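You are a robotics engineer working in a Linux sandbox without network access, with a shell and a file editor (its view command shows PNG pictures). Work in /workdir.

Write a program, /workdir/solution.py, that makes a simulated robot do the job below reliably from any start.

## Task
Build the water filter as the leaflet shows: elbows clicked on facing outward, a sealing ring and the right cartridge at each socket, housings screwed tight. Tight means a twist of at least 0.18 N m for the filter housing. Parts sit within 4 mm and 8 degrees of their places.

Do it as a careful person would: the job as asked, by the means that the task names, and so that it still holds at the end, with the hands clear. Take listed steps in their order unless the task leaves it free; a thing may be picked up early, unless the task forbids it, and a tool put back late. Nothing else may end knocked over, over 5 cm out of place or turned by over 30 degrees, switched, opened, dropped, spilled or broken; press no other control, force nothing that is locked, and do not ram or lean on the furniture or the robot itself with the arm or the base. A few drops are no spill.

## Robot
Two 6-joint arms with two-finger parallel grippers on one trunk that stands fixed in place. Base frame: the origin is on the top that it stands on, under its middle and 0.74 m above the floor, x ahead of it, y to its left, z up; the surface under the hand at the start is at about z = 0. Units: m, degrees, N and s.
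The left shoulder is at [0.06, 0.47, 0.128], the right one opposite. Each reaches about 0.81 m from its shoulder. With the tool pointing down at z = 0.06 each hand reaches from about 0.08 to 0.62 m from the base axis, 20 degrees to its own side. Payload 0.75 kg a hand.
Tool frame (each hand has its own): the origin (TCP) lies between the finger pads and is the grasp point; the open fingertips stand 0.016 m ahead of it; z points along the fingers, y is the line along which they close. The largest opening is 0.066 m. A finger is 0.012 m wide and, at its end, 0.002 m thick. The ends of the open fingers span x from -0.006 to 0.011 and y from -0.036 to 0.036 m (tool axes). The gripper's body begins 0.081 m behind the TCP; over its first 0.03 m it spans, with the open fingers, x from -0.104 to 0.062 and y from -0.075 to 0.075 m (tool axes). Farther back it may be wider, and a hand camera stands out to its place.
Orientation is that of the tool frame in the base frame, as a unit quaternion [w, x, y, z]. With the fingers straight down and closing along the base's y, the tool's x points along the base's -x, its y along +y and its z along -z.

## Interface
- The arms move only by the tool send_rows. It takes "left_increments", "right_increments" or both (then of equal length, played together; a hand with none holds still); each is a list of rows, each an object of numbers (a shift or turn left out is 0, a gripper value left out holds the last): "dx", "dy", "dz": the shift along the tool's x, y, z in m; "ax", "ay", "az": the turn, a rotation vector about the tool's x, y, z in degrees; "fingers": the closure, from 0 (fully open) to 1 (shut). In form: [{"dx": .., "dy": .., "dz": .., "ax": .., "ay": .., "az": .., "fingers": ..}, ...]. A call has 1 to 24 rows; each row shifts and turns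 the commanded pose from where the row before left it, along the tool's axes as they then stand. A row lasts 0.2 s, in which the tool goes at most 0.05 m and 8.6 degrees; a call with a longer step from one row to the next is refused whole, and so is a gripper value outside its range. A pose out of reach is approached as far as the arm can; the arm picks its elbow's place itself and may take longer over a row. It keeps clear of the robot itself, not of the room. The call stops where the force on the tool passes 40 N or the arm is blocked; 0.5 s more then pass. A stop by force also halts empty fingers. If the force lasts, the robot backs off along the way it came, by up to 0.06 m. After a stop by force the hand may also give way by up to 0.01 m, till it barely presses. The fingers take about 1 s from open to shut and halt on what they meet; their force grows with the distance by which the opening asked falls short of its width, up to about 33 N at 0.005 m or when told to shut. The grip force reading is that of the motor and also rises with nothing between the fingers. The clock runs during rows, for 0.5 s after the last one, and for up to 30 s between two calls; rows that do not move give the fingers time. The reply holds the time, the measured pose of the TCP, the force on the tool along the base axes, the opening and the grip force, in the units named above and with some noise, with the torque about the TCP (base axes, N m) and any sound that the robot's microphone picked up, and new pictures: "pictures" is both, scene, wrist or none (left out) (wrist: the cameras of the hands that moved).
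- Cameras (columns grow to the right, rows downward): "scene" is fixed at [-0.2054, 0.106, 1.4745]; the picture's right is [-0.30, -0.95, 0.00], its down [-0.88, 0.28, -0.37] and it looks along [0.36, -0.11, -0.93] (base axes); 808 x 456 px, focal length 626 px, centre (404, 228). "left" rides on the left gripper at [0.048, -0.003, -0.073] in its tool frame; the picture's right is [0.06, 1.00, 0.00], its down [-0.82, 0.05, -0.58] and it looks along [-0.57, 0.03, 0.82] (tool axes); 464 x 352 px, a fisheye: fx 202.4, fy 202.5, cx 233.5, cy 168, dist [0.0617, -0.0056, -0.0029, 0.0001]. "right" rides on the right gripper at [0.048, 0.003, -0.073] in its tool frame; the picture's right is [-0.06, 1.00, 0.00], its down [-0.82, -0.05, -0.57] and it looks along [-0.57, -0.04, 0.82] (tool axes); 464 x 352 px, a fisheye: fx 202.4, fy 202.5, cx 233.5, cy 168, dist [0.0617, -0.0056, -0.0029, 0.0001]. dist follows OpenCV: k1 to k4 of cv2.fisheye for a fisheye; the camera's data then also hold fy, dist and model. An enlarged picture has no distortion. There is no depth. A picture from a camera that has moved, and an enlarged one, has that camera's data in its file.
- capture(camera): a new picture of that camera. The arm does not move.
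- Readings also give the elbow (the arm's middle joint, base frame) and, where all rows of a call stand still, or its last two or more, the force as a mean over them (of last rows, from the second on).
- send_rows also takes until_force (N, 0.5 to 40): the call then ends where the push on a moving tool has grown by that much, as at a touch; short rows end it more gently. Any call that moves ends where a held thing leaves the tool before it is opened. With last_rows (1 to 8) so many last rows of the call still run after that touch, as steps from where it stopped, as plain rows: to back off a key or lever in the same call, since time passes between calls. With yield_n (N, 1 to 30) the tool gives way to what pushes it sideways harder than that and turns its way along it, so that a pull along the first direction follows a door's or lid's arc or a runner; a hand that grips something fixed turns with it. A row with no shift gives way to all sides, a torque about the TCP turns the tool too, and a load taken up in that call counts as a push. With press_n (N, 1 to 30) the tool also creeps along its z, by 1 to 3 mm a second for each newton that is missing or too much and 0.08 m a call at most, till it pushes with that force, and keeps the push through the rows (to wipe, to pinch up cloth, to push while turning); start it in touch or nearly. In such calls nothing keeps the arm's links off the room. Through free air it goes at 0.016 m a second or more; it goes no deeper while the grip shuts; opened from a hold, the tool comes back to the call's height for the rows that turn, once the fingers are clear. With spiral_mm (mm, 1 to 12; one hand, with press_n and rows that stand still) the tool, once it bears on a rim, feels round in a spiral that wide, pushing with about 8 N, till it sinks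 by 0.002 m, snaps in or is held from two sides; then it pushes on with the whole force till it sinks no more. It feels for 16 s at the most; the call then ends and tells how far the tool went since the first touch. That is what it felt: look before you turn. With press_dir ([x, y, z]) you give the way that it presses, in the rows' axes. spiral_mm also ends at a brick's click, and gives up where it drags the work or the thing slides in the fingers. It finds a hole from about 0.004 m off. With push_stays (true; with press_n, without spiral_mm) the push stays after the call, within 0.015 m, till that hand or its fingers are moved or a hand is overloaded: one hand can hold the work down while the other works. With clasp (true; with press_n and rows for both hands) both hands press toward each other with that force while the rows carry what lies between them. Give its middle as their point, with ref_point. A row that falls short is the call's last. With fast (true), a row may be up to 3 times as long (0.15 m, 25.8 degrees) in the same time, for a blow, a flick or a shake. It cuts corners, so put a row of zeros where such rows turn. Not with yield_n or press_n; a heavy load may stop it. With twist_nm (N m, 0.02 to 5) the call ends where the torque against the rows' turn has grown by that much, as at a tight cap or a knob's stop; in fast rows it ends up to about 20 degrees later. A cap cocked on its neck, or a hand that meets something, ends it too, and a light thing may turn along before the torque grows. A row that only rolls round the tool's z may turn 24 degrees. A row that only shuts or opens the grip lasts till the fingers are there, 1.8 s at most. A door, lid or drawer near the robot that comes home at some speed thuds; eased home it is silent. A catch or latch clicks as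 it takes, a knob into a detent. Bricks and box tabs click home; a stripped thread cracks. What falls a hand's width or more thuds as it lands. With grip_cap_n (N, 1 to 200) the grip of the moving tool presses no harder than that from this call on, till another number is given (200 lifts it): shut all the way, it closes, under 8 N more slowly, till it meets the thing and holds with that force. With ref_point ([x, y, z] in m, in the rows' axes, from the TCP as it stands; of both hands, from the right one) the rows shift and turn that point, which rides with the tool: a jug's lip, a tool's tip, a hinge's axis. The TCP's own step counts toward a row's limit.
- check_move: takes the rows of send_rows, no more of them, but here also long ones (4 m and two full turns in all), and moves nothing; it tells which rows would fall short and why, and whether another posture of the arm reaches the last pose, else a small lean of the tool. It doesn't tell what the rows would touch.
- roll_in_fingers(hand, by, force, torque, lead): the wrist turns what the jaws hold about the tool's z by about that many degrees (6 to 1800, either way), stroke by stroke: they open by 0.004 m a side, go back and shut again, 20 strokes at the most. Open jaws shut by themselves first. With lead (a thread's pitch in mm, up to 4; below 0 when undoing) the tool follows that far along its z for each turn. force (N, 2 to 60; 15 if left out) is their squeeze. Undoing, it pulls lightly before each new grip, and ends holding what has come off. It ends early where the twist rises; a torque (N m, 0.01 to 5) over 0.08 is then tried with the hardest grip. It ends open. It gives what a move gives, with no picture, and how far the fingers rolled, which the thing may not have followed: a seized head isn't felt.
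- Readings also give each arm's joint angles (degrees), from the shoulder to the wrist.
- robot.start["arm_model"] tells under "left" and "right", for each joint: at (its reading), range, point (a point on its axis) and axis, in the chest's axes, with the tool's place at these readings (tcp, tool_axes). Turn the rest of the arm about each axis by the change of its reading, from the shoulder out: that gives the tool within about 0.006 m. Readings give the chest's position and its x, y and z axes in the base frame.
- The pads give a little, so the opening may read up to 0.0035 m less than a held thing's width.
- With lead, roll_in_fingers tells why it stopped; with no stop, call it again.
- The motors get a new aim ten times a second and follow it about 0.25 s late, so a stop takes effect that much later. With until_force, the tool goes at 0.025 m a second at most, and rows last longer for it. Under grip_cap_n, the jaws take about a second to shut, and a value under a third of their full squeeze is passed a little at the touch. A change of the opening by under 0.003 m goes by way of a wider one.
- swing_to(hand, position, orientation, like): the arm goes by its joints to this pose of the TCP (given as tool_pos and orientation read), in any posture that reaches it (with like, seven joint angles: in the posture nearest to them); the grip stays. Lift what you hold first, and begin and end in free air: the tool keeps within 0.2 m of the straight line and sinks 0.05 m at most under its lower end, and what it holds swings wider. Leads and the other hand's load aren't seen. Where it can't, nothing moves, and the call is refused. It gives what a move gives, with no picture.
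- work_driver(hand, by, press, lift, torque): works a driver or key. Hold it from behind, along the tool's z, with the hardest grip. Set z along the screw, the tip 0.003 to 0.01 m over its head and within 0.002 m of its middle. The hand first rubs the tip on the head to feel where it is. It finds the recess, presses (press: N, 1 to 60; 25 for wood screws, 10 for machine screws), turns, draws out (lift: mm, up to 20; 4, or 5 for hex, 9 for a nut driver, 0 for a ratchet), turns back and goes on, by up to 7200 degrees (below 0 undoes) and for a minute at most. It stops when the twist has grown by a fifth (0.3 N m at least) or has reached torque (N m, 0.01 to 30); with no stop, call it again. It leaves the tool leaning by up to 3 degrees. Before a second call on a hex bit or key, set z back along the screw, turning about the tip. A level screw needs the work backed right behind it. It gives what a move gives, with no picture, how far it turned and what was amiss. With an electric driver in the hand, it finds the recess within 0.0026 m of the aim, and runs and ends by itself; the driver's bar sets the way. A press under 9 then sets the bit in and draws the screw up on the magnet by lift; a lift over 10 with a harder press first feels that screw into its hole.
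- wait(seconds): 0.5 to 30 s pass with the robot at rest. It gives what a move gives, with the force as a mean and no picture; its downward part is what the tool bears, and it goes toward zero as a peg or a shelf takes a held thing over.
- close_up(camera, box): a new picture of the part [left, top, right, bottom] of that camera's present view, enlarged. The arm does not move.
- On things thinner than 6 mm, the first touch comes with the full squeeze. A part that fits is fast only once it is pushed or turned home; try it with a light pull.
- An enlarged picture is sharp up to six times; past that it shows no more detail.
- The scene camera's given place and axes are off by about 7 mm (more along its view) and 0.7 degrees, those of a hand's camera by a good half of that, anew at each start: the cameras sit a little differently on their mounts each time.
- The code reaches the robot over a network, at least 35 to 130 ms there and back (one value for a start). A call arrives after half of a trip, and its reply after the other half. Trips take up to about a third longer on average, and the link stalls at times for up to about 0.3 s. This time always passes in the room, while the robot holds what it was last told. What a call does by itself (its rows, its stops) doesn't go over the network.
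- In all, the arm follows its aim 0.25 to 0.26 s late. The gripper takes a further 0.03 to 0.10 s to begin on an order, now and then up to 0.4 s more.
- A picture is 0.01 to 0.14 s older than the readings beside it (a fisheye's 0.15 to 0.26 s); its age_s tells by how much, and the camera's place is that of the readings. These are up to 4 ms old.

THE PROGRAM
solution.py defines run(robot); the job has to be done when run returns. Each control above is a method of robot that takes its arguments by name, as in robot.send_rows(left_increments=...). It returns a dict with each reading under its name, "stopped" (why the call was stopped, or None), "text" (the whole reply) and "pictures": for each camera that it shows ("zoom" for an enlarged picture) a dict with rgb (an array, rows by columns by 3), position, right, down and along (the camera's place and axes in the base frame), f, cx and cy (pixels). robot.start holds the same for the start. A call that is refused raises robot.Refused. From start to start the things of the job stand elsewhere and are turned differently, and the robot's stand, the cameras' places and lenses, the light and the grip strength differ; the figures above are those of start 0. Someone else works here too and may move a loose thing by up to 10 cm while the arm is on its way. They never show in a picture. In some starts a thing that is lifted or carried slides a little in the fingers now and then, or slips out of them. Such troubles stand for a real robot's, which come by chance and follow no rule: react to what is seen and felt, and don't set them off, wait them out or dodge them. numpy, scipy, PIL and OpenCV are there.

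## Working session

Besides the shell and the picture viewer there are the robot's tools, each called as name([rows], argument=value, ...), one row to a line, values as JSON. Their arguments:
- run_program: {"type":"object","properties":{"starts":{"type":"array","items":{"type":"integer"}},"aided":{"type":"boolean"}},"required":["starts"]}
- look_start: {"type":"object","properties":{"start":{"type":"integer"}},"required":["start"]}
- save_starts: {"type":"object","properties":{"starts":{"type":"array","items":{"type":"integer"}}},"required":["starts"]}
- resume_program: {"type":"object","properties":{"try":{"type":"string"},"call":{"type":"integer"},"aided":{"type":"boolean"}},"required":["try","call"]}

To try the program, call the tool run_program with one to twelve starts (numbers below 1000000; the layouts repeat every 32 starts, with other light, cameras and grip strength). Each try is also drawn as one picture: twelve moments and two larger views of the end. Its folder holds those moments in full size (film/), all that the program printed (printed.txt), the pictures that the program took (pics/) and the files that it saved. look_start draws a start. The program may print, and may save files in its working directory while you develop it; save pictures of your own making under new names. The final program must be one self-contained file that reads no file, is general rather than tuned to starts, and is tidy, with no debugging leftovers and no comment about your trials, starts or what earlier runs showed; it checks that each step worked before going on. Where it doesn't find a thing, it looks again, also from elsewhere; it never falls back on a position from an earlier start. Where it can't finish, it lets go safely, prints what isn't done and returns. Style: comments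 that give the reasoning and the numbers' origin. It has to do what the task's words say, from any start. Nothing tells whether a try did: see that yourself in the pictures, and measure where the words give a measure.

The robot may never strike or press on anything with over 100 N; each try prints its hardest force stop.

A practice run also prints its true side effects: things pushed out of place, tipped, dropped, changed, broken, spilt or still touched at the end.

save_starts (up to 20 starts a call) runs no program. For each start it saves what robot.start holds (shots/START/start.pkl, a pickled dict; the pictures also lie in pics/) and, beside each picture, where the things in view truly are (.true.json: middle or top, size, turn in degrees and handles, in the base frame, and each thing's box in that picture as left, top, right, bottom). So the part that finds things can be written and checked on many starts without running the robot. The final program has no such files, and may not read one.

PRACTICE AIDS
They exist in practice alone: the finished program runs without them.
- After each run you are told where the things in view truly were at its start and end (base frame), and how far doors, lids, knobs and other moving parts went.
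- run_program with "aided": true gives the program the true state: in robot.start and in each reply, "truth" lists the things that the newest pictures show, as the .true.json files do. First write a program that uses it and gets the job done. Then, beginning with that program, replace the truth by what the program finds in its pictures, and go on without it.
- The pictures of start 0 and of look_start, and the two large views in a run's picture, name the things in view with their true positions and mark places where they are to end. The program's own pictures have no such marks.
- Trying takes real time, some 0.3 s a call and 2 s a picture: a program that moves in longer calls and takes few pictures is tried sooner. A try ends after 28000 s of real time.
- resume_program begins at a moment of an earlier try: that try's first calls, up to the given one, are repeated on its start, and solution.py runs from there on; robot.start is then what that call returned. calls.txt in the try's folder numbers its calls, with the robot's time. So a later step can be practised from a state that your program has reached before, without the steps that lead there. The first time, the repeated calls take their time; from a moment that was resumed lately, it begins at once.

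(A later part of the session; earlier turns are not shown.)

```bash
cd /workdir; cat src/30_shapes*
```

```text
# ---------------------------------------------------------------------------
# Shapes. Sizes were measured in enlarged pictures of the parts and the hand.
# A part's own frame has its origin in the middle of its foot, and z up.
# ---------------------------------------------------------------------------

# The base: x runs from IN to OUT, and the labels lie on the -y side.
SLAB = np.array([0.27, 0.13, 0.030])
SOCKETS = [np.array([x, 0.02]) for x in (-0.0855, 0.0, 0.0855)]
SOCKET_TOP, SOCKET_RADIUS, SOCKET_BORE, SPIGOT_TOP = 0.0485, 0.023, 0.0178, 0.054
STEMS = [np.array([x, -0.0455]) for x in (-0.1075, 0.1075)]
STEM_TOP, STEM_RADIUS = 0.044, 0.0042
LABEL_Y, LABEL_HALF = -0.02, (0.028, 0.006)

BOARD = np.array([0.25, 0.25, 0.012])
# On one board two ribs carry the rings: their top, how far off the middle they run, and their half extent.
RIB_TOP, RIBS_OUT, RIBS_HALF = 0.020, 0.07, (0.017, 0.119)

# The leaflet leans back from its lower edge, which is its frame's x axis.
LEAFLET_HALF_WIDTH, LEAFLET_TOP = 0.21, np.array([0.0, 0.146, 0.265])

OPEN = 0.066
# The middle of the fingers' gripping faces lies this far along the tool's x, their tips along its z.
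PAD_X, TIP = 0.003, 0.0165


def rounded_slab(size, r=0.002):
    x, y, z = size / [2, 2, 1]
    cuts = ((0, r, r), (r, 0, r), (r, r, 0), (0.3 * r, r, 0.3 * r), (r, 0.3 * r, 0.3 * r))
    return np.vstack([box((a - x, x - a), (b - y, y - b), (c, z - c)) for a, b, c in cuts])


BOARD_SOLID = rounded_slab(BOARD)
# The base's sides mirror the wood, so it is its top face that stands out, up to the middle of its rounded edges.
SLAB_FACE = box((-0.1332, 0.1332), (-0.064, 0.064), (0.028,))
SOCKET_SOLIDS = [lathe((SOCKET_RADIUS, SLAB[2]), (SOCKET_RADIUS, SOCKET_TOP), centre=c, n=16) for c in SOCKETS]


def base_outline(eye):
    edges = Edges(eye)
    edges.silhouette(SLAB_FACE, PALE_ON_WOOD, 0.006, SOCKET_SOLIDS)
    for centre in SOCKETS:
        edges.silhouette(circle(SOCKET_BORE, SOCKET_TOP, centre), DARK_INSIDE, 0.003)
    # The first label is white on white; the other two are dark.
    for x, _ in SOCKETS[1:]:
        label = box(x + LABEL_HALF[0] * np.array([-1, 1]), LABEL_Y + LABEL_HALF[1] * np.array([-1, 1]), (SLAB[2],))
        edges.silhouette(label, DARK_INSIDE, 0.003, SOCKET_SOLIDS)
    return edges


def board_outline(eye):
    edges = Edges(eye)
    edges.silhouette(BOARD_SOLID, PALE_ON_WOOD, 0.008)
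    return edges


LEAFLET_SHEET = np.array([[x, 0, 0] + k * LEAFLET_TOP for x in (-LEAFLET_HALF_WIDTH, LEAFLET_HALF_WIDTH)
                          for k in (0, 1)])


def leaflet_outline(eye):
    edges = Edges(eye)
    edges.silhouette(LEAFLET_SHEET, PALE_ON_WOOD, 0.008)
    return edges


def finger(width, side):
    """The tapering front part of a finger, in the tool frame."""
    y = side * (width / 2 + np.array([0.0, 0.0013, 0.0032, 0.0227]))
    return np.vstack([box((-0.0009, 0.0084), y[:2], (TIP,)), box((-0.0162, 0.0194), y[2:], (-0.035,))])


def finger_root(width, side):
    y = side * (width / 2 + np.array([0.002, 0.029]))
    return box((-0.026, 0.028), y, (-0.033, -0.07))


def fingers_outline(width):
    def outline(eye):
        edges = Edges(eye)
        for side in (1, -1):
            edges.silhouette(finger(width, side), DARK_INSIDE, 0.001, where=lambda p: p[:, 2] > -0.018)
        return edges
    return outline


def gripper_solids(width):
    """What a hand's camera sees of that hand."""
    rail = box((-0.04, 0.02), (-0.076, 0.076), (-0.07, -0.1))
    return [part(width, side) for part in (finger, finger_root) for side in (1, -1)] + [rail]


def leaning(azimuth, lean, roll=0.0):
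    """Tool axes that lean from straight down toward the azimuth, and are then rolled.

    Without roll the fingers close level, and the camera is on the side away from the azimuth."""
    return rz(azimuth) @ ry(-lean) @ np.diag([-1.0, 1, -1]) @ rz(roll)


def grip(point, azimuth, lean, reach, roll=0):
    """The tool's pose in a part's frame, with the fingertips reaching that far past the point."""
    axes = leaning(azimuth, lean, roll)
    return pose(point - axes @ [PAD_X, 0, TIP - reach], axes)


SPINS = np.array([pose(axes=rz(degrees)) for degrees in range(0, 360, 15)])
LEVELS = (0.0, BOARD[2], SLAB[2])


class Part:
    """A thing to be fitted. pose is None until it has been found."""

    kind = ""
    radius = height = 0.0
    # The fingers come with some 5 mm to spare on each side, as a part may lie close to other things.
    opening = OPEN
    # The turns that leave it looking the same: about its axis, and end over end.
    spins, is_reversible = SPINS, False
    # (how it is tipped, the levels it may rest on, the headings to try) for each way of lying.
    attitudes = []
    # In wide pictures of the table, what it must show of its outline and colour to count as found.
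    # Each lies between what the true part and what the best look-alike get.
    least_support, least_colour = 0.65, 0.0
    # The share of its outline that it must show in an enlarged picture.
    seen = 0.7
    # How it may be laid down on its side.
    lying = [ry(90)]
    # Fitting it: the height of its foot when seated; how far above that it meets its guide, and
    # clears all below it; from how high above the seat it is let go; and the push (N) that seats it.
    level, entry, clears, drop, push = SLAB[2], 0.0, 0.0, 0.0, 0

    def __init__(self, name, colour):
        self.name, self.colour = name, colour
        self.pose = None
        # Its pose on the base, once it has been fitted there.
        self.seat = None

    @property
    def centroid(self):
        return Z * self.height / 2

    @property
    def middle(self):
        return apply(self.pose, self.centroid)

    @property
    def tilt(self):
        return angle(self.pose[:3, 2], Z)

    @property
    def is_in_doubt(self):
        return self.tilt > 20 and not self.is_reversible

    def alternatives(self):
        """The poses that a wide picture may confuse with the one that was found."""
        return [self.pose, self.pose @ pose((0, 0, self.height), rx(180))]

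    def likenesses(self, T):
        """The poses that look the same as T."""
        ends = [T, T @ pose((0, 0, self.height), rx(180))] if self.is_reversible else [T]
        return np.vstack([end @ self.spins for end in ends])

    def solids(self):
        """Corner points of its convex pieces."""
        return [lathe((self.radius, 0), (self.radius, self.height))]

    def cylinders(self):
        """(pose of the middle, radius, half length) of the pieces to keep clear of."""
        return [(pose((0, 0, self.height / 2)), self.radius, self.height / 2)]

    def opaque(self):
        """The cylinders that hide what is behind them."""
        return self.cylinders()

    def skin(self):
        """Points on the surface, to test it against other things."""
        return np.vstack([apply(T, circle(r, z, n=10)) for T, r, half in self.cylinders()
                          for z in np.linspace(-half, half, 2 + int(half / 0.012))])

    def core(self):
        """Points well inside, which show the part's colour from every side."""
        return np.vstack([apply(T, circle(0.45 * r, z, n=4)) for T, r, half in self.cylinders()
                          for z in np.linspace(0.005 - half, half - 0.005, 2 + int(half / 0.012))])

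    def unspun(self, covariance):
        """A covariance of its pose, without the spin about its axis if it is round."""
        keep = np.r_[np.ones(5), 1 if len(self.spins) == 1 else 0.001]
        return covariance * np.outer(keep, keep)

    def span(self, grip_pose):
        """Its width between the fingers."""
        return np.ptp(np.vstack(self.solids()) @ grip_pose[:3, 1])

    def makeshift_grips(self):
        """Poorer grips, for where none of the proper ones will do."""
        return []

    def sketch(self, eye):
        """The edges that stay put when it is seen from various sides above."""
        return self.outline(eye)

    def resting(self, axes, level=0.0):
        """The pose with these axes that lies on the level, its middle over the origin."""
        middle, lowest = axes @ self.centroid, (np.vstack(self.solids()) @ axes[2]).min()
        return pose((-middle[0], -middle[1], level - lowest), axes)

    def grounded(self):
        """Its pose, set onto the nearest level that it may rest on, unless that is too far below."""
        gaps = np.array(self.attitudes[0][1]) - apply(self.pose, np.vstack(self.solids()))[:, 2].min()
        least = min(gaps, key=abs)
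        return shifted(self.pose, least * Z * (least > -0.006))

    def rests(self):
        """The ways it may lie about: on the table, a board or the base, or leaning on an edge of one."""
        return [self.resting(rz(yaw) @ tipped, level) for tipped, levels, yaws in self.attitudes
                for level in levels for yaw in yaws]


class Elbow(Part):
    """Its spout points along x."""

    kind = "elbow"
    radius, height, opening = 0.0093, 0.031, 0.044
    spins, least_support, least_colour = SPINS[:1], 0.48, 0.72
    attitudes = [(rx(roll), LEVELS, range(0, 360, 20)) for roll in (0, 90, 180, 270)]
    lying = [rx(90), rx(270)]
    # The click takes 8 to 10 N.
    entry = clears = STEM_TOP - SLAB[2]
    push = 13
    SPOUT = pose((0, 0, 0.0221), ry(90))
    SPOUT_RADIUS, SPOUT_BORE, SPOUT_END, COLLET_RADIUS, COLLET_END = 0.0071, 0.0033, 0.021, 0.0062, 0.0239
    BODY = lathe((0.0086, 0), (radius, 0.001), (radius, 0.0266), (0.0089, 0.0282), (0.008, 0.0297), (0.0066, 0.0307),
                 (0.0049, height))
    ARM = apply(SPOUT, lathe((SPOUT_RADIUS, 0), (SPOUT_RADIUS, SPOUT_END - 0.0007), (0.0064, SPOUT_END)))
    COLLET = apply(SPOUT, lathe((COLLET_RADIUS, SPOUT_END), (COLLET_RADIUS, COLLET_END)))
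    centroid = np.array([0.0035, 0, 0.017])
    is_in_doubt = True

    def alternatives(self):
        turns = [rz(yaw) @ tipped for tipped, _, yaws in self.attitudes for yaw in yaws]
        return [self.pose] + [pose(self.middle - axes @ self.centroid, axes) for axes in turns]

    def solids(self):
        return [self.BODY, self.ARM, self.COLLET]

    def cylinders(self):
        half = self.COLLET_END / 2
        return super().cylinders() + [(self.SPOUT @ pose((0, 0, half)), self.SPOUT_RADIUS, half)]

    def grips(self):
        """Across the body, askew by no more than the fingers clear the spout; or from spout to back."""
        leans = range(-180, 180, 10)
        middle = self.SPOUT[:3, 3] + X * (self.COLLET_END - self.radius) / 2
        return ([grip((0, 0, 0.021), side + askew, lean, 0.007)
                 for side in (0, 180) for askew in (-12, 0, 12) for lean in leans]
                + [grip(middle, side, lean, 0.006) for side in (90, -90) for lean in leans])

    def makeshift_grips(self):
        """From top to foot, to take it away from a board's edge."""
        return [grip(Z * self.height / 2, side + askew, 90, 0.005, roll)
                for side in (90, -90) for askew in (-20, 0, 20) for roll in (90, -90)]

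    def outline(self, eye):
        edges = Edges(eye)
        kind = BLUE_INSIDE if self.colour == "blue" else GREEN_INSIDE
        towards = unit(eye - self.SPOUT[:3, 3])
        collet_in_front = [self.COLLET] if towards[0] > 0.2 else []
        edges.silhouette(self.BODY, kind, 0.001, [self.ARM] + collet_in_front)
        edges.silhouette(self.ARM, kind, 0.001, [self.BODY] + collet_in_front)
        edges.silhouette(self.COLLET, ANY, 0.001, [] if collet_in_front else [self.BODY, self.ARM])
        if towards[0] > 0.4:
            edges.silhouette(apply(self.SPOUT, circle(self.SPOUT_BORE, self.COLLET_END)), DARK_INSIDE, 0.001)
        if towards[2] < -0.5:
            edges.silhouette(circle(STEM_RADIUS), DARK_INSIDE, 0.001)
        return edges


class Ring(Part):
    kind = "ring"
    radius, height, is_reversible = 0.0285, 0.005, True
    attitudes = [(ry(0), LEVELS + (RIB_TOP, SOCKET_TOP), [0]), (ry(15), LEVELS, range(0, 360, 45)),
                 (ry(30), LEVELS, range(0, 360, 45))]
    lying = []
    # The fingertips reach below the ring, and would meet the slab before it does.
    entry = clears = SOCKET_TOP - SLAB[2]
    drop = 0.004
    BORE, BEVEL = 0.0235, 0.001
    OUTSIDE = lathe((radius - BEVEL, 0), (radius, BEVEL), (radius, height - BEVEL), (radius - BEVEL, height))
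    INSIDE = circle(BORE + BEVEL), circle(BORE, BEVEL), circle(BORE, height - BEVEL), circle(BORE + BEVEL, height)

    def opaque(self):
        middle = pose(((self.radius + self.BORE) / 2, 0, self.height / 2), rx(90))
        return [(T @ middle, self.height / 2, 0.01) for T in SPINS[::3]]

    def core(self):
        return circle((self.radius + self.BORE) / 2, self.height / 2, n=16)

    def grips(self):
        return [grip((0, 0, self.height / 2), 0, lean, 0.005) for lean in range(-30, 41, 10)]

    def makeshift_grips(self):
        """With the very tips, when it lies flat on something."""
        return [grip((0, 0, self.height / 2), 0, lean, 0.0018 - 0.004 * math.sin(math.radians(abs(lean))))
                for lean in range(-20, 21, 10)]

    def outline(self, eye):
        edges = Edges(eye)
        edges.silhouette(self.OUTSIDE, RED_INSIDE, 0.002)
        # The hole is what shows through all of the inner edges.
        for edge in self.INSIDE:
            others = [other for other in self.INSIDE if other is not edge]
            edges.silhouette(edge, -RED_INSIDE, 0.002, where=lambda p: np.all([covered(p, o, eye) for o in others], 0))
        return edges


class Cartridge(Part):
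    kind = "cartridge"
    radius, height, opening, is_reversible = 0.0159, 0.105, 0.043, True
    attitudes = [(ry(0), LEVELS, [0]), (ry(90), LEVELS, range(0, 180, 8)), (ry(82), [0], range(0, 360, 8)),
                 (ry(72), [0], range(0, 360, 8))]
    entry = clears = SPIGOT_TOP - SLAB[2]
    push = 4
    BORE, PLEATS_RADIUS, END_CAP = 0.0057, 0.0154, 0.005

    def __init__(self, name, colour):
        super().__init__(name, colour)
        self.least_support, self.least_colour = (0.75, 0.0) if colour == "white" else (0.6, 0.35)

    def grips(self):
        return [grip((0, 0, self.height - 0.018), 0, lean, 0.011) for lean in range(-90, 91, 10)]

    def makeshift_grips(self):
        """By the middle, and less deep, where both ends lie too close to something."""
        return [grip(self.centroid, 0, side * lean, 0.006) for side in (1, -1) for lean in (70, 90)]

    def outline(self, eye):
        edges = Edges(eye)
        kind = {"blue": BLUE_INSIDE, "black": DARK_INSIDE, "white": ANY}[self.colour]
        points, directions = along_loop(rim_of(self.solids()[0], eye), 0.002)
        on_pleats = (points[:, 2] > self.END_CAP) & (points[:, 2] < self.height - self.END_CAP)
        points[on_pleats, :2] *= self.PLEATS_RADIUS / self.radius
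        edges.add(points, directions, kind)
        for z, outward in ((0, -1), (self.height, 1)):
            if outward * (eye[2] - z) > 0.02:
                edges.silhouette(circle(self.BORE, z, n=24), DARK_INSIDE, 0.0015)
        return edges


class Housing(Part):
    """A clear tube between an open collar at the foot and a closed cap on top."""

    kind = "housing"
    radius, height = 0.0277, 0.125
    # Its white collar hardly shows against the white base.
    seen = 0.62
    attitudes = ([(ry(tilt), LEVELS + (0.043, SOCKET_TOP), [0]) for tilt in (0, 180)]
                 + [(ry(90), LEVELS[:2], range(0, 360, 8))]
                 + [(ry(tilt), [0], range(0, 360, 8)) for tilt in (76, 84, 96, 104)])
    # It rests on the thread until it is turned, and has to pass over the cartridge.
    level, push = 0.043, 5
    entry, clears = SOCKET_TOP - level, SLAB[2] + Cartridge.height - level
    BORE, TUBE_RADIUS, COLLAR_TOP, CAP_FOOT, CAP_RADIUS = 0.0238, 0.026, 0.0148, 0.1058, 0.0275
    COLLAR = lathe((radius, 0), (radius, COLLAR_TOP))
    CAP = lathe((CAP_RADIUS, CAP_FOOT), (CAP_RADIUS, height - 0.0036), (CAP_RADIUS - 0.0032, height - 0.0003))

    def opaque(self):
        return [(pose((0, 0, (low + high) / 2)), self.radius, (high - low) / 2)
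                for low, high in ((0, self.COLLAR_TOP), (self.CAP_FOOT, self.height))]

    def core(self):
        return circle(0.016, (self.CAP_FOOT + self.height) / 2, n=8)

    def grips(self):
        return [grip((0, 0, 0.11), 0, lean, 0.012) for lean in range(-90, 91, 10)]

    def makeshift_grips(self):
        """By the tube, and less deep, where the cap lies too close to a wall or the leaflet."""
        return [grip((0, 0, z), 0, side * lean, 0.007) for z in (0.03, 0.06, 0.09)
                for side in (1, -1) for lean in (70, 90, 110)]

    def sketch(self, eye):
        """Lying, it shows best by the tops of its two white bands and the sides of its tube."""
        if abs(unit(eye)[2]) > 0.7:
            return self.outline(eye)
        edges, up = Edges(eye), unit(eye * [1, 1, 0])
        for z in (0, self.COLLAR_TOP, self.CAP_FOOT, self.height - 0.001):
            edges.silhouette(circle(self.radius, z), ANY, 0.006, where=lambda p: p @ up > 0.6 * self.radius)
        for side in (1, -1):
            points = side * self.TUBE_RADIUS * cross(up, Z) + np.linspace(0.03, 0.09, 6)[:, None] * Z
            edges.add(points, np.tile(Z, (6, 1)), ANY)
        return edges

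    def outline(self, eye):
        edges = Edges(eye)
        cap_is_nearer = eye[2] > self.height / 2
        edges.silhouette(self.CAP, ANY, 0.003, [] if cap_is_nearer else [self.COLLAR])
        edges.silhouette(self.COLLAR, ANY, 0.003, [self.CAP] if cap_is_nearer else [])
        if eye[2] > self.COLLAR_TOP + 0.01:
            edges.silhouette(circle(self.BORE, self.COLLAR_TOP), ANY, 0.003, [self.CAP])
            edges.silhouette(circle(self.radius, self.COLLAR_TOP), ANY, 0.003, [self.CAP],
                             where=lambda p: unit(p[:, :2]) @ unit(eye[:2]) > 0.5)
        elif eye[2] < -0.01:
            edges.silhouette(circle(self.BORE, 0), ANY, 0.003)
        return edges
```

```bash
cd /workdir; cat src/70_bench* src/60_find*
```

```text
# ---------------------------------------------------------------------------
# The workbench: what is known to stand on it, and looking it over.
# ---------------------------------------------------------------------------

# Poses of the right hand (x, y, z, azimuth, lean, roll) from which each spot of its half
# of the table shows from three sides or more. The left hand uses their mirror images.
LOOKOUTS = np.array([(0.27, -0.42, 0.37, 0, 20, 0), (0.3, -0.3, 0.37, 20, 15, 0), (0.2, -0.18, 0.28, 104, -15, 90),
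                     (0.32, -0.12, 0.29, 53, 0, 90), (0.38, -0.24, 0.29, 36, 0, 90), (0.38, -0.4, 0.28, 49, -15, -45),
                     (0.38, -0.54, 0.28, 28, -15, -45), (0.26, -0.48, 0.29, -43, -15, -45)])
# How a thing that stands flat on the table may be off its first guess.
FLAT = spread((0.01, 0.01, 0.001), (0.2, 0.2, 3))


class Bench:
    def __init__(self, robot):
        self.link = Link(robot)
        self.arms = [Arm(self.link, side) for side in SIDES]
        self.calibration = Calibration(self.arms)
        self.base, self.boards, self.leaflet = self.calibration.base, self.calibration.boards, None
        self.elbows = [Elbow("blue elbow", "blue"), Elbow("green elbow", "green")]
        self.rings = [Ring("sealing ring", "red") for _ in SOCKETS]
        self.cartridges = [Cartridge("sediment cartridge", "white"), Cartridge("carbon cartridge", "black"),
                           Cartridge("membrane cartridge", "blue")]
        self.housings = [Housing("filter housing", "white") for _ in SOCKETS]
        self.parts = self.elbows + self.rings + self.cartridges + self.housings
        self.surveyed = False
        self.random = np.random.default_rng(0)

    def other(self, arm):
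        return self.arms[1 - self.arms.index(arm)]

    def placed(self, but=()):
        """(part, pose) of the found parts that are in no hand."""
        held = [arm.holding for arm in self.arms]
        return [(part, part.pose if part.seat is None else self.base.pose @ part.seat) for part in self.parts
                if part.pose is not None and part not in held and part not in but]

    # -- What is in the way.

    def robot_blocks(self):
        """The mast between the arms, and the arms' stands."""
        stands = [Block(pose(arm.shoulder * [1, 1, 0]), 0.105, 0.05) for arm in self.arms]
        return [Block(pose((0, 0, 0.4)), 0.06, 0.4)] + stands

    def board_blocks(self):
        blocks = []
        for T in (board.pose for board in self.boards if board.found):
            blocks.append(Block(T @ pose((0, 0, BOARD[2] / 2)), *BOARD / 2))
            # The ribs run along whichever side of a board has a raised ring.
            ribs = [Block(T @ side @ pose((RIBS_OUT, 0, 0)), *RIBS_HALF, RIB_TOP) for side in headings(0, 360, 90)]
            for ring, at in self.placed():
                if ring in self.rings and ring.middle[2] > (BOARD[2] + RIB_TOP + ring.height) / 2:
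                    nearest = min(ribs, key=lambda block: abs(apply(block.into, at[:3, 3])[0]))
                    if nearest.distance(at[:3, 3]) < 0.02 and nearest not in blocks:
                        blocks.append(nearest)
        return blocks

    def blocks(self, but=()):
        """All that stands on the table."""
        blocks = self.robot_blocks()
        # Until it is found, the leaflet may be anywhere at the back of the table.
        blocks.append(Block(pose((0.65, 0, 0)), 0.17, 0.45, LEAFLET_TOP[2] + 0.01) if self.leaflet is None
                      else leaflet_block(self.leaflet))
        if not self.surveyed:
            return blocks + [Block(pose((0.4, 0, 0)), 0.3, 0.7, TALLEST)]
        blocks += base_blocks(self.base.pose) + self.board_blocks()
        return blocks + [block for part, T in self.placed(but) for block in blocks_at(T, part.cylinders())]

    def screens(self, but=()):
        """All that may hide a thing from a camera."""
        poses = self.placed(but) + [(arm.holding, arm.load) for arm in self.arms
                                    if arm.holding is not None and arm.holding not in but]
        screens = [block for part, T in poses for block in blocks_at(T, part.opaque())]
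        if self.base.found and self.base not in but:
            screens += base_blocks(self.base.pose)
        return screens

    def space(self, arm):
        other = self.other(arm)
        elbow, wrist, tool, _ = links(other.joints, other.origin)
        limbs = [rod(other.origin, elbow, 0.07), rod(elbow, wrist, 0.06), rod(wrist, tool[:3, 3], 0.11)]
        load = [] if arm.holding is None else [balls(apply(arm.in_hand, arm.holding.skin()), 0.002)]
        return Space(arm, self.blocks() + limbs, arm.width, *load)

    # -- Getting about.

    def travel(self, arm, tool):
        """Takes the arm to a tool pose through free air."""
        goal = arm.joints_for(tool)
        if not in_range(goal):
            raise NoWay(f"the {arm.side} arm cannot reach there")
        stopped = arm.follow(self.space(arm).route(goal))
        distance, degrees = gap(arm.tool, tool)
        if distance > 0.03 or degrees > 8:
            raise NoWay(f"the {arm.side} arm fell short by {distance:.3f} m ({stopped})")

    def visit(self, arm, tool):
        """Travels to a pose that is only one of many that would do; whether it got there."""
        try:
            self.travel(arm, tool)
        except NoWay:
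            return False
        return True

    def rest(self, arm):
        """Parks the hand high up near its shoulder, clear of the other arm and of the parts."""
        side = np.sign(arm.shoulder[1])
        tool = pose(arm.shoulder * [1, 1, 0] + [0.2, -0.06 * side, 0.3], leaning(-17 * side, 15))
        if np.any(np.greater(gap(arm.tool, tool), (0.03, 20))):
            self.travel(arm, tool)

    def viewpoints(self, arm, target, distances, leans, swings, rolls):
        """Free tool poses that show the target in the upper part of the picture, above the fingers."""
        azimuth, poses = heading(target - arm.origin), []
        sight = unit([-0.2, 0, 1])
        for distance, lean, swing, roll in itertools.product(distances, leans, swings, rolls):
            axes = leaning(azimuth + swing, lean, roll)
            poses.append(pose(target - axes @ (distance * sight + arm.nominal_mount[:3, 3]), axes))
        poses = np.array(poses)
        return poses[self.space(arm).clearance_at(poses) > MARGIN]

    # -- The base, and the calibration that rests on it.

    def base_in_sight(self, arm, tools):
        """For each tool pose, how many times as much of the base's outline would show as a sighting needs."""
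        lens, screens, counts = arm.masked(arm.lens.at(arm.camera)), self.screens([self.base, arm.holding]), []
        for tool in tools:
            load = [] if arm.holding is None else blocks_at(tool @ arm.in_hand, arm.holding.opaque())
            view = lens.at(tool @ arm.nominal_mount).behind(screens + load)
            points = apply(self.base.pose, visible_edges(view, base_outline, self.base.pose)[0])
            counts.append(view.shows(view.pixels(points)).sum())
        return np.array(counts) / Calibration.LEAST_POINTS

    def sight(self, arm, view, landmark, shift=0.0, degrees=0.0):
        """A landmark's pose as this view shows it, or None. It may have moved by about so much."""
        before = self.calibration.covariance.copy()
        landmark.loosen(shift, degrees)
        seen = self.calibration.sight(arm, view.behind(self.screens([landmark])), landmark)
        if seen is None:
            self.calibration.covariance = before
        return seen

    def look_by_landmark(self, arm, point):
        """A view whose pose is taken from the landmark next to the point, so that it agrees with the survey."""
        picture = arm.picture()
        marks = [mark for mark in (self.base, *self.boards) if mark.found]
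        for mark in sorted(marks, key=lambda mark: np.linalg.norm(mark.pose[:3, 3] - point))[:2]:
            seen = self.sight(arm, arm.view(picture), mark, 0.001, 0.3)
            if seen is not None:
                return arm.view(picture).at(mark.pose @ inv(seen) @ arm.camera)
        return arm.view(picture)

    def spot_base(self, shots, evidence):
        """Seeks the base afresh in pictures, each with the arm as it stood; whether it was found."""
        before = self.base.pose
        for T in itertools.chain(*evidence.proposals(base_outline, headings(0, 360, 3), 3, 2)):
            self.base.guess(T, 0.02, 5)
            nearest = sorted(shots, key=lambda shot: gap(shot[0].camera, T)[0])[:6]
            if sum(self.sight(arm, arm.view(picture), self.base) is not None for arm, picture in nearest):
                self.base.found = True
                return True
        self.base.guess(before, 0.002, 1)
        return False

    def find_base(self, arm):
        for target in ((0.27, -0.03, 0), (0.25, 0.1, 0), (0.25, -0.16, 0), (0.4, -0.03, 0), (0.15, -0.03, 0)):
            poses = self.viewpoints(arm, np.array(target), (0.4, 0.35), (10, 20, 30), (0, 20, -20), (0, 30, -30))
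            if len(poses) and self.visit(arm, poses[0]):
                picture = arm.picture()
                if self.spot_base([(arm, picture)], Evidence([arm.view(picture)])):
                    return
        raise Trouble("the filter base was not found")

    def calibrate(self, arm):
        """Views the base from postures as unlike each other as may be."""
        for _ in range(3):
            self.calibration.learn_mount(arm, arm.picture())
        for attempt in range(3):
            if attempt or not self.base.found:
                self.find_base(arm)
            poses = self.viewpoints(arm, self.base.pose[:3, 3], (0.29, 0.36), (-15, 0, 15, 30, 45),
                                    (-50, -25, 0, 25, 50), (-90, -45, 0, 45, 90))
            postures, chosen = arm.joints_for(poses) * [1, 1, 1, 1.5, 1.5, 0.5], []
            for _ in range(7):
                apart = np.linalg.norm(postures[:, None] - postures[chosen or [attempt]], axis=-1).min(1)
                chosen.append(int(apart.argmax()))
            sightings = [self.visit(arm, poses[k]) and self.sight(arm, arm.look(), self.base) is not None
                         for k in sorted(chosen, key=lambda k: postures[k, 5])]
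            if sum(sightings) >= 4:
                return
        raise Trouble(f"the {arm.side} hand's camera could not be calibrated")

    # -- Looking the table over.

    def look_round(self, scatter):
        """Pictures from all lookouts, each with the arm as it stood. With scatter, from somewhat elsewhere."""
        shots = []
        for arm in self.arms:
            side = -np.sign(arm.shoulder[1])
            for lookout in LOOKOUTS * [1, side, 1, side, 1, side]:
                tries = lookout + scatter * self.random.normal(size=(20, 6)) * [0.05, 0.05, 0.01, 15, 10, 30]
                poses = np.array([pose(each[:3], leaning(*each[3:])) for each in tries])
                poses = poses[self.space(arm).clearance_at(poses) > MARGIN]
                if len(poses) and self.visit(arm, poses[0]):
                    shots.append((arm.frozen(), arm.picture()))
            self.rest(arm)
        return shots

    def find_fixtures(self, shots):
        """Finds the base, the boards and the leaflet. The boards carry the calibration out to the table's sides."""
        views = [arm.view(picture) for arm, picture in shots]
        evidence = Evidence(views)
        nearest = sorted(shots, key=lambda shot: gap(shot[0].camera, self.base.pose)[0])[:6]
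        self.base.loosen(0.001, 0.3)
        if not sum(self.sight(arm, arm.view(picture), self.base) is not None for arm, picture in nearest):
            self.spot_base(shots, evidence)
        evidence.clear(base_blocks(self.base.pose))
        fits = [fit(showing(views, T[:3, 3], 8) or views, board_outline, T, FLAT, reaches=(5, 3, 2, 2))
                for T, in evidence.proposals(board_outline, headings(0, 90, 2), 4, 1)]
        for board, found in zip(self.boards, sorted(fits, key=lambda each: -each.support)):
            board.guess(found.pose, 0.01, 2)
            near = [shot for shot in shots if gap(shot[0].camera, found.pose)[0] < 0.47]
            sightings = [self.calibration.sight(arm, arm.view(picture), board) is not None for arm, picture in near]
            board.found = any(sightings) or found.support > 0.55
        evidence.clear(self.board_blocks(), 0.012)
        # The leaflet faces the robot, more or less.
        fits = [fit(showing(views, T[:3, 3], 8) or views, leaflet_outline, T, FLAT, reaches=(8, 5, 3, 2))
                for T, in evidence.proposals(leaflet_outline, headings(-120, -60, 1), 8, 1)]
        found = max(fits, key=lambda each: each.support, default=None)
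        if found is not None and found.support > 0.55:
            self.leaflet = found.pose

    def find_parts(self, shots, last_seen):
        """Finds all parts that are not yet fitted, those that are easiest to tell first."""
        for part in self.parts:
            if part.seat is None:
                part.pose = None
        views, base = [arm.view(picture) for arm, picture in shots], self.base.pose
        evidence = Evidence(views)
        evidence.clear(self.robot_blocks() + [Block(pose(arm.shoulder), 0.1, 0.1) for arm in self.arms], 0.015)
        evidence.clear([block for part, T in self.placed() for block in blocks_at(T, part.cylinders())], 0.003)
        evidence.clear([] if self.leaflet is None else [leaflet_block(self.leaflet)], 0)
        labels = [Block(base @ pose((c[0], LABEL_Y, SLAB[2])), *LABEL_HALF, 0.004) for c in SOCKETS]
        white, black, blue = self.cartridges
        for group, known in ((self.rings, []), (self.elbows[1:], []), ([blue], labels), (self.elbows[:1], []),
                             ([black], base_blocks(base)), (self.housings, []), ([white], [])):
            evidence.clear(known)
            missing = [part for part in group if part.pose is None]
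            if missing:
                screens = self.screens()
                poses = sought(evidence, [view.behind(screens) for view in views], missing[0], len(missing),
                               [last_seen[part] for part in missing])
                for part, T in zip(missing, poses):
                    part.pose = T
                    evidence.clear(blocks_at(T, part.cylinders()))

    def survey(self):
        """Looks the whole table over, and again from elsewhere while something is missing."""
        for arm in self.arms:
            self.rest(arm)
        again, self.surveyed, shots = self.surveyed, False, []
        last_seen = {part: part.pose for part in self.parts}
        for scatter in (again, True, True):
            shots += self.look_round(scatter)
            self.find_fixtures(shots)
            self.find_parts(shots, last_seen)
            if self.leaflet is not None and all(part.pose is not None for part in self.parts):
                break
        self.surveyed = True
# ---------------------------------------------------------------------------
# Finding things anywhere on the table.
# ---------------------------------------------------------------------------

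COLOURS = ("red", "green", "blue", "black", "white")


def ramp(values, low, high):
    return np.clip((values - low) / (high - low), 0, 1)


def colour_shares(log, usual):
    """How much each pixel has of each of the COLOURS, against the picture's usual colour.

    Against that, rings read about 0.7 in red, elbows 0.4 in green or 0.9 in blue, and carbon 1.3 darker."""
    r, g, b = np.moveaxis(log - usual, -1, 0)
    red, green, blue = ramp(r - g, 0.2, 0.45), ramp(g - (r + b) / 2, 0.12, 0.3), ramp(b - r, 0.4, 0.65)
    plain = 1 - np.maximum(red, np.maximum(green, blue))
    light = (r + g + b) / 3
    return np.stack([red, green, blue, plain * ramp(-light, 0.75, 1.1), plain * ramp(light, -0.3, 0.1)], -1)


class Evidence:
    """What some views together show at each point over the table: level edges and colours.

    Each view is spread along its rays. What truly is at a point adds up over the views, and the rest blurs."""

    STEP, TOP = 0.004, 0.144

    def __init__(self, views):
        self.origin = np.array([TABLE_X[0], TABLE_Y[0], 0.0])
        nx, ny, nz = np.ceil((np.array([TABLE_X[1], TABLE_Y[1], self.TOP]) - self.origin) / self.STEP).astype(int)
        sums = np.zeros((nz, nx, ny, 3 + len(COLOURS)), np.float32)
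        for view in views:
            plan, corner, cell = self.plan(view)
            for k in range(nz):
                # A higher level shows the same rays, drawn together toward the camera.
                scale = view.eye[2] / (view.eye[2] - k * self.STEP)
                x, y = (view.eye[:2] + scale * (self.origin - view.eye)[:2] - corner) / cell
                size = scale * self.STEP / cell
                sums[k] += cv2.warpAffine(plan, np.array([[size, 0, y], [0, size, x]]), (ny, nx),
                                          flags=cv2.INTER_LINEAR | cv2.WARP_INVERSE_MAP)
        # A point that only one view shows, and that at a slant, counts for little.
        self.channels = np.ascontiguousarray(np.moveaxis(sums[..., 1:] / (sums[..., :1] + 0.4), -1, 0))

    @staticmethod
    def plan(view, cell=0.002):
        """The view laid flat on the table: weight, then edge direction and colours times that weight."""
        span = np.arange(-1.5 * view.eye[2], 1.5 * view.eye[2], cell)
        places = np.stack(np.meshgrid(view.eye[0] + span, view.eye[1] + span, [0.0], indexing="ij"), -1)[:, :, 0]
        pixels = view.pixels(places)
        shown = cv2.erode(view.shows(pixels).astype(np.uint8), np.ones((5, 5)))
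        weight = shown * ramp(-unit(places - view.eye)[..., 2], 0.55, 0.9)
        log = view.sample(view.blurred(0.7), pixels)
        along_x, along_y = np.gradient(cv2.GaussianBlur(log, (0, 0), 1.3), axis=(0, 1))
        # Squaring the gradient as a complex number makes a step count the same whichever side is lighter.
        edge = ((along_x + 1j * along_y) ** 2).mean(-1)
        edge /= np.abs(edge) + 0.015 ** 2
        usual = np.median(log[weight > 0.5], 0)
        layers = np.dstack([np.ones_like(weight), edge.real, edge.imag, colour_shares(log, usual)])
        return (layers * weight[..., None]).astype(np.float32), places[0, 0, :2], cell

    def clear(self, blocks, margin=0.005):
        """Forgets what shows at things that are already known."""
        for block in blocks:
            reach = block.reach + margin
            low = np.maximum((block.centre - reach - self.origin) / self.STEP, 0).astype(int)
            high = np.maximum((block.centre + reach - self.origin) / self.STEP + 2, 0).astype(int)
            part = self.channels[:, low[2]:high[2], low[0]:high[0], low[1]:high[1]]
            cells = np.moveaxis(np.indices(part.shape[1:])[[1, 2, 0]], 0, -1) + low
            part[:, block.distance(self.origin + self.STEP * cells) < margin] = 0

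    def summed(self, channel, points, weights):
        """For each place on the table, the weighted mean of a channel at these points from there."""
        _, nx, ny = self.channels[channel].shape
        # In the flattened volume a step in space is one fixed step, which makes this quick.
        flat, total = self.channels[channel].ravel(), np.zeros(nx * ny, np.float32)
        for first, weight in zip(np.rint(points / self.STEP).astype(int) @ [ny, 1, nx * ny], weights):
            if 0 <= first <= len(flat) - len(total):
                total = cv2.scaleAdd(flat[first:first + len(total)], float(weight), total, total)
        return total.reshape(nx, ny) / len(points)

    def score(self, shape, T, colour, core):
        """How well each place on the table suits a shape that rests there as in T."""
        points, directions, _ = shape(apply(inv(T), 0.6 * Z)).arrays()
        pick = np.linspace(0, len(points) - 1, min(len(points), 60)).astype(int)
        points, directions = apply(T, points[pick]), directions[pick] @ T[:3, :3].T
        across = -(directions[:, 0] + 1j * directions[:, 1]) ** 2
        edges = self.summed(0, points, across.real) + self.summed(1, points, across.imag)
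        if colour is None:
            return edges
        share = self.summed(2 + COLOURS.index(colour), apply(T, core), np.ones(len(core)))
        # Sheen on the table looks white too, so that white things are told mainly by their edges.
        return edges * ramp(share, 0, 0.4) if colour == "white" else share * (0.5 + edges)

    def proposals(self, shape, rests, places, poses, colour=None, core=None):
        """For each of the likeliest places, its likeliest poses."""
        scores = np.array([self.score(shape, T, colour, core) for T in rests])
        best, result = scores.max(0), []
        peaks = np.argwhere((best >= cv2.dilate(best, np.ones((9, 9)))) & (best > max(0.1, 0.2 * best.max())))
        for peak in peaks[np.argsort(-best[tuple(peaks.T)])[:places]]:
            low = np.maximum(peak - 4, 0)
            window = scores[:, low[0]:peak[0] + 5, low[1]:peak[1] + 5]
            result.append([])
            for k in np.argsort(-window.max((1, 2)))[:poses]:
                cell = low + np.unravel_index(window[k].argmax(), window[k].shape)
                result[-1].append(shifted(rests[k], self.origin + self.STEP * np.r_[cell, 0]))
        return result


def headings(*degrees):
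    return [pose(axes=rz(yaw)) for yaw in range(*degrees)]


def showing(views, point, count):
    """The nearest views that show a point."""
    views = [view for view in views if view.shows(view.pixels(point[None]))[0] and not view.screened(point[None])[0]]
    return sorted(views, key=lambda view: np.linalg.norm(view.eye - point))[:count]


def part_spread(part, shift, degrees):
    """Covariance of a part's pose about its middle."""
    return part.unspun(spread_about(np.eye(4), spread(shift, degrees), pose(part.centroid)))


def colour_match(views, part, T):
    """How much the part's core would show its colour in these views."""
    shares = []
    for view in views:
        pixels = view.pixels(apply(T, part.core()))
        usual = np.median(view.log[view.free][::20], 0)
        shares += list(colour_shares(view.sample(view.log, pixels), usual)[view.shows(pixels), COLOURS.index(part.colour)])
    return np.mean(shares) if shares else 0.0


def agreement(views, shape, T, reaches=(3, 2)):
    """The support for a pose when each view may be off by what the calibration leaves over."""
    fits = [fit([view], shape, T, spread(0.0015, 0.7), reaches=reaches) for view in views]
    return sum(each.count for each in fits) / max(sum(each.visible for each in fits), 1)


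def best_fit(views, part, starts, reaches=(4, 3)):
    """The best fit of a part to several views, from any of these starting poses."""
    loose = part_spread(part, 0.005, 10)
    rough = sorted((fit(views, part.outline, T, loose, reaches=reaches) for T in starts), key=lambda each: -each.support)
    fits = [fit(views, part.outline, each.pose, loose, reaches=(3, 2, 2)) for each in rough[:5]
            if each.support > rough[0].support - 0.12]
    for each in fits:
        each.support = agreement(views, part.outline, each.pose, (*reaches[1:], 2))
    return max(fits, key=lambda each: each.support)


def orientation(views, part):
    """The best fit of any of a part's alternative poses to enlarged views.

    From postures so unlike each other the cameras disagree by up to 10 mm, so each
    view is slid to suit, and the fit tells how the part is turned but not where it is."""
    def centred(T):
        return [view.slid((T - search(view, part.outline, T, spread(0.006, 0.01)))[:3, 3]) for view in views]

    def reconciled(slid, T, *passes):
        for reaches in passes:
            slid = [view.slid((T - fit([view], part.outline, T, spread(0.004, 0.01), reaches=reaches).pose)[:3, 3])
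                    for view in slid]
            found = fit(slid, part.outline, T, part_spread(part, 0.002, 10), reaches=reaches[1:])
            T = found.pose
        return found

    # Some 1.2 pixels to the millimetre let the first fits reach far enough.
    views = [view.shrunk(max(1, round(view.focal[0] / np.linalg.norm(view.eye - part.middle) / 1200))) for view in views]
    first = centred(part.pose)
    rough = sorted((reconciled(first, T, (8, 5, 3)) for T in part.alternatives()), key=lambda each: -each.support)
    return max((reconciled(centred(each.pose), each.pose, (5, 3, 2), (3, 2, 2)) for each in rough[:8]),
               key=lambda each: each.support)


def sought(evidence, views, part, count, last_seen):
    """The poses of up to so many parts like this one. They are sought first where they were last seen."""
    places, fits = 14 if part.colour == "white" else 3 + count, []
    proposals = evidence.proposals(part.sketch, part.rests(), places, 4, part.colour, part.core())
    for starts in [[T] for T in last_seen if T is not None] + proposals:
        near = showing(views, apply(starts[0], part.centroid), 5)
        if len(near) < 2:
            continue
        found = best_fit(near, part, starts)
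        if found.support > part.least_support and colour_match(near, part, found.pose) > part.least_colour:
            fits.append(found)
        if sum(each.support > part.least_support + 0.15 for each in apart(fits, part)) >= count:
            break
    return [each.pose for each in apart(fits, part)[:count]]


def apart(fits, part):
    """The fits, best first, without those that share their place with a better one."""
    kept = []
    for found in sorted(fits, key=lambda each: -each.support):
        core = apply(found.pose, np.vstack([part.core(), part.centroid]))
        if all(block.distance(core).min() > 0 for other in kept for block in blocks_at(other.pose, part.cylinders())):
            kept.append(found)
    return kept
```

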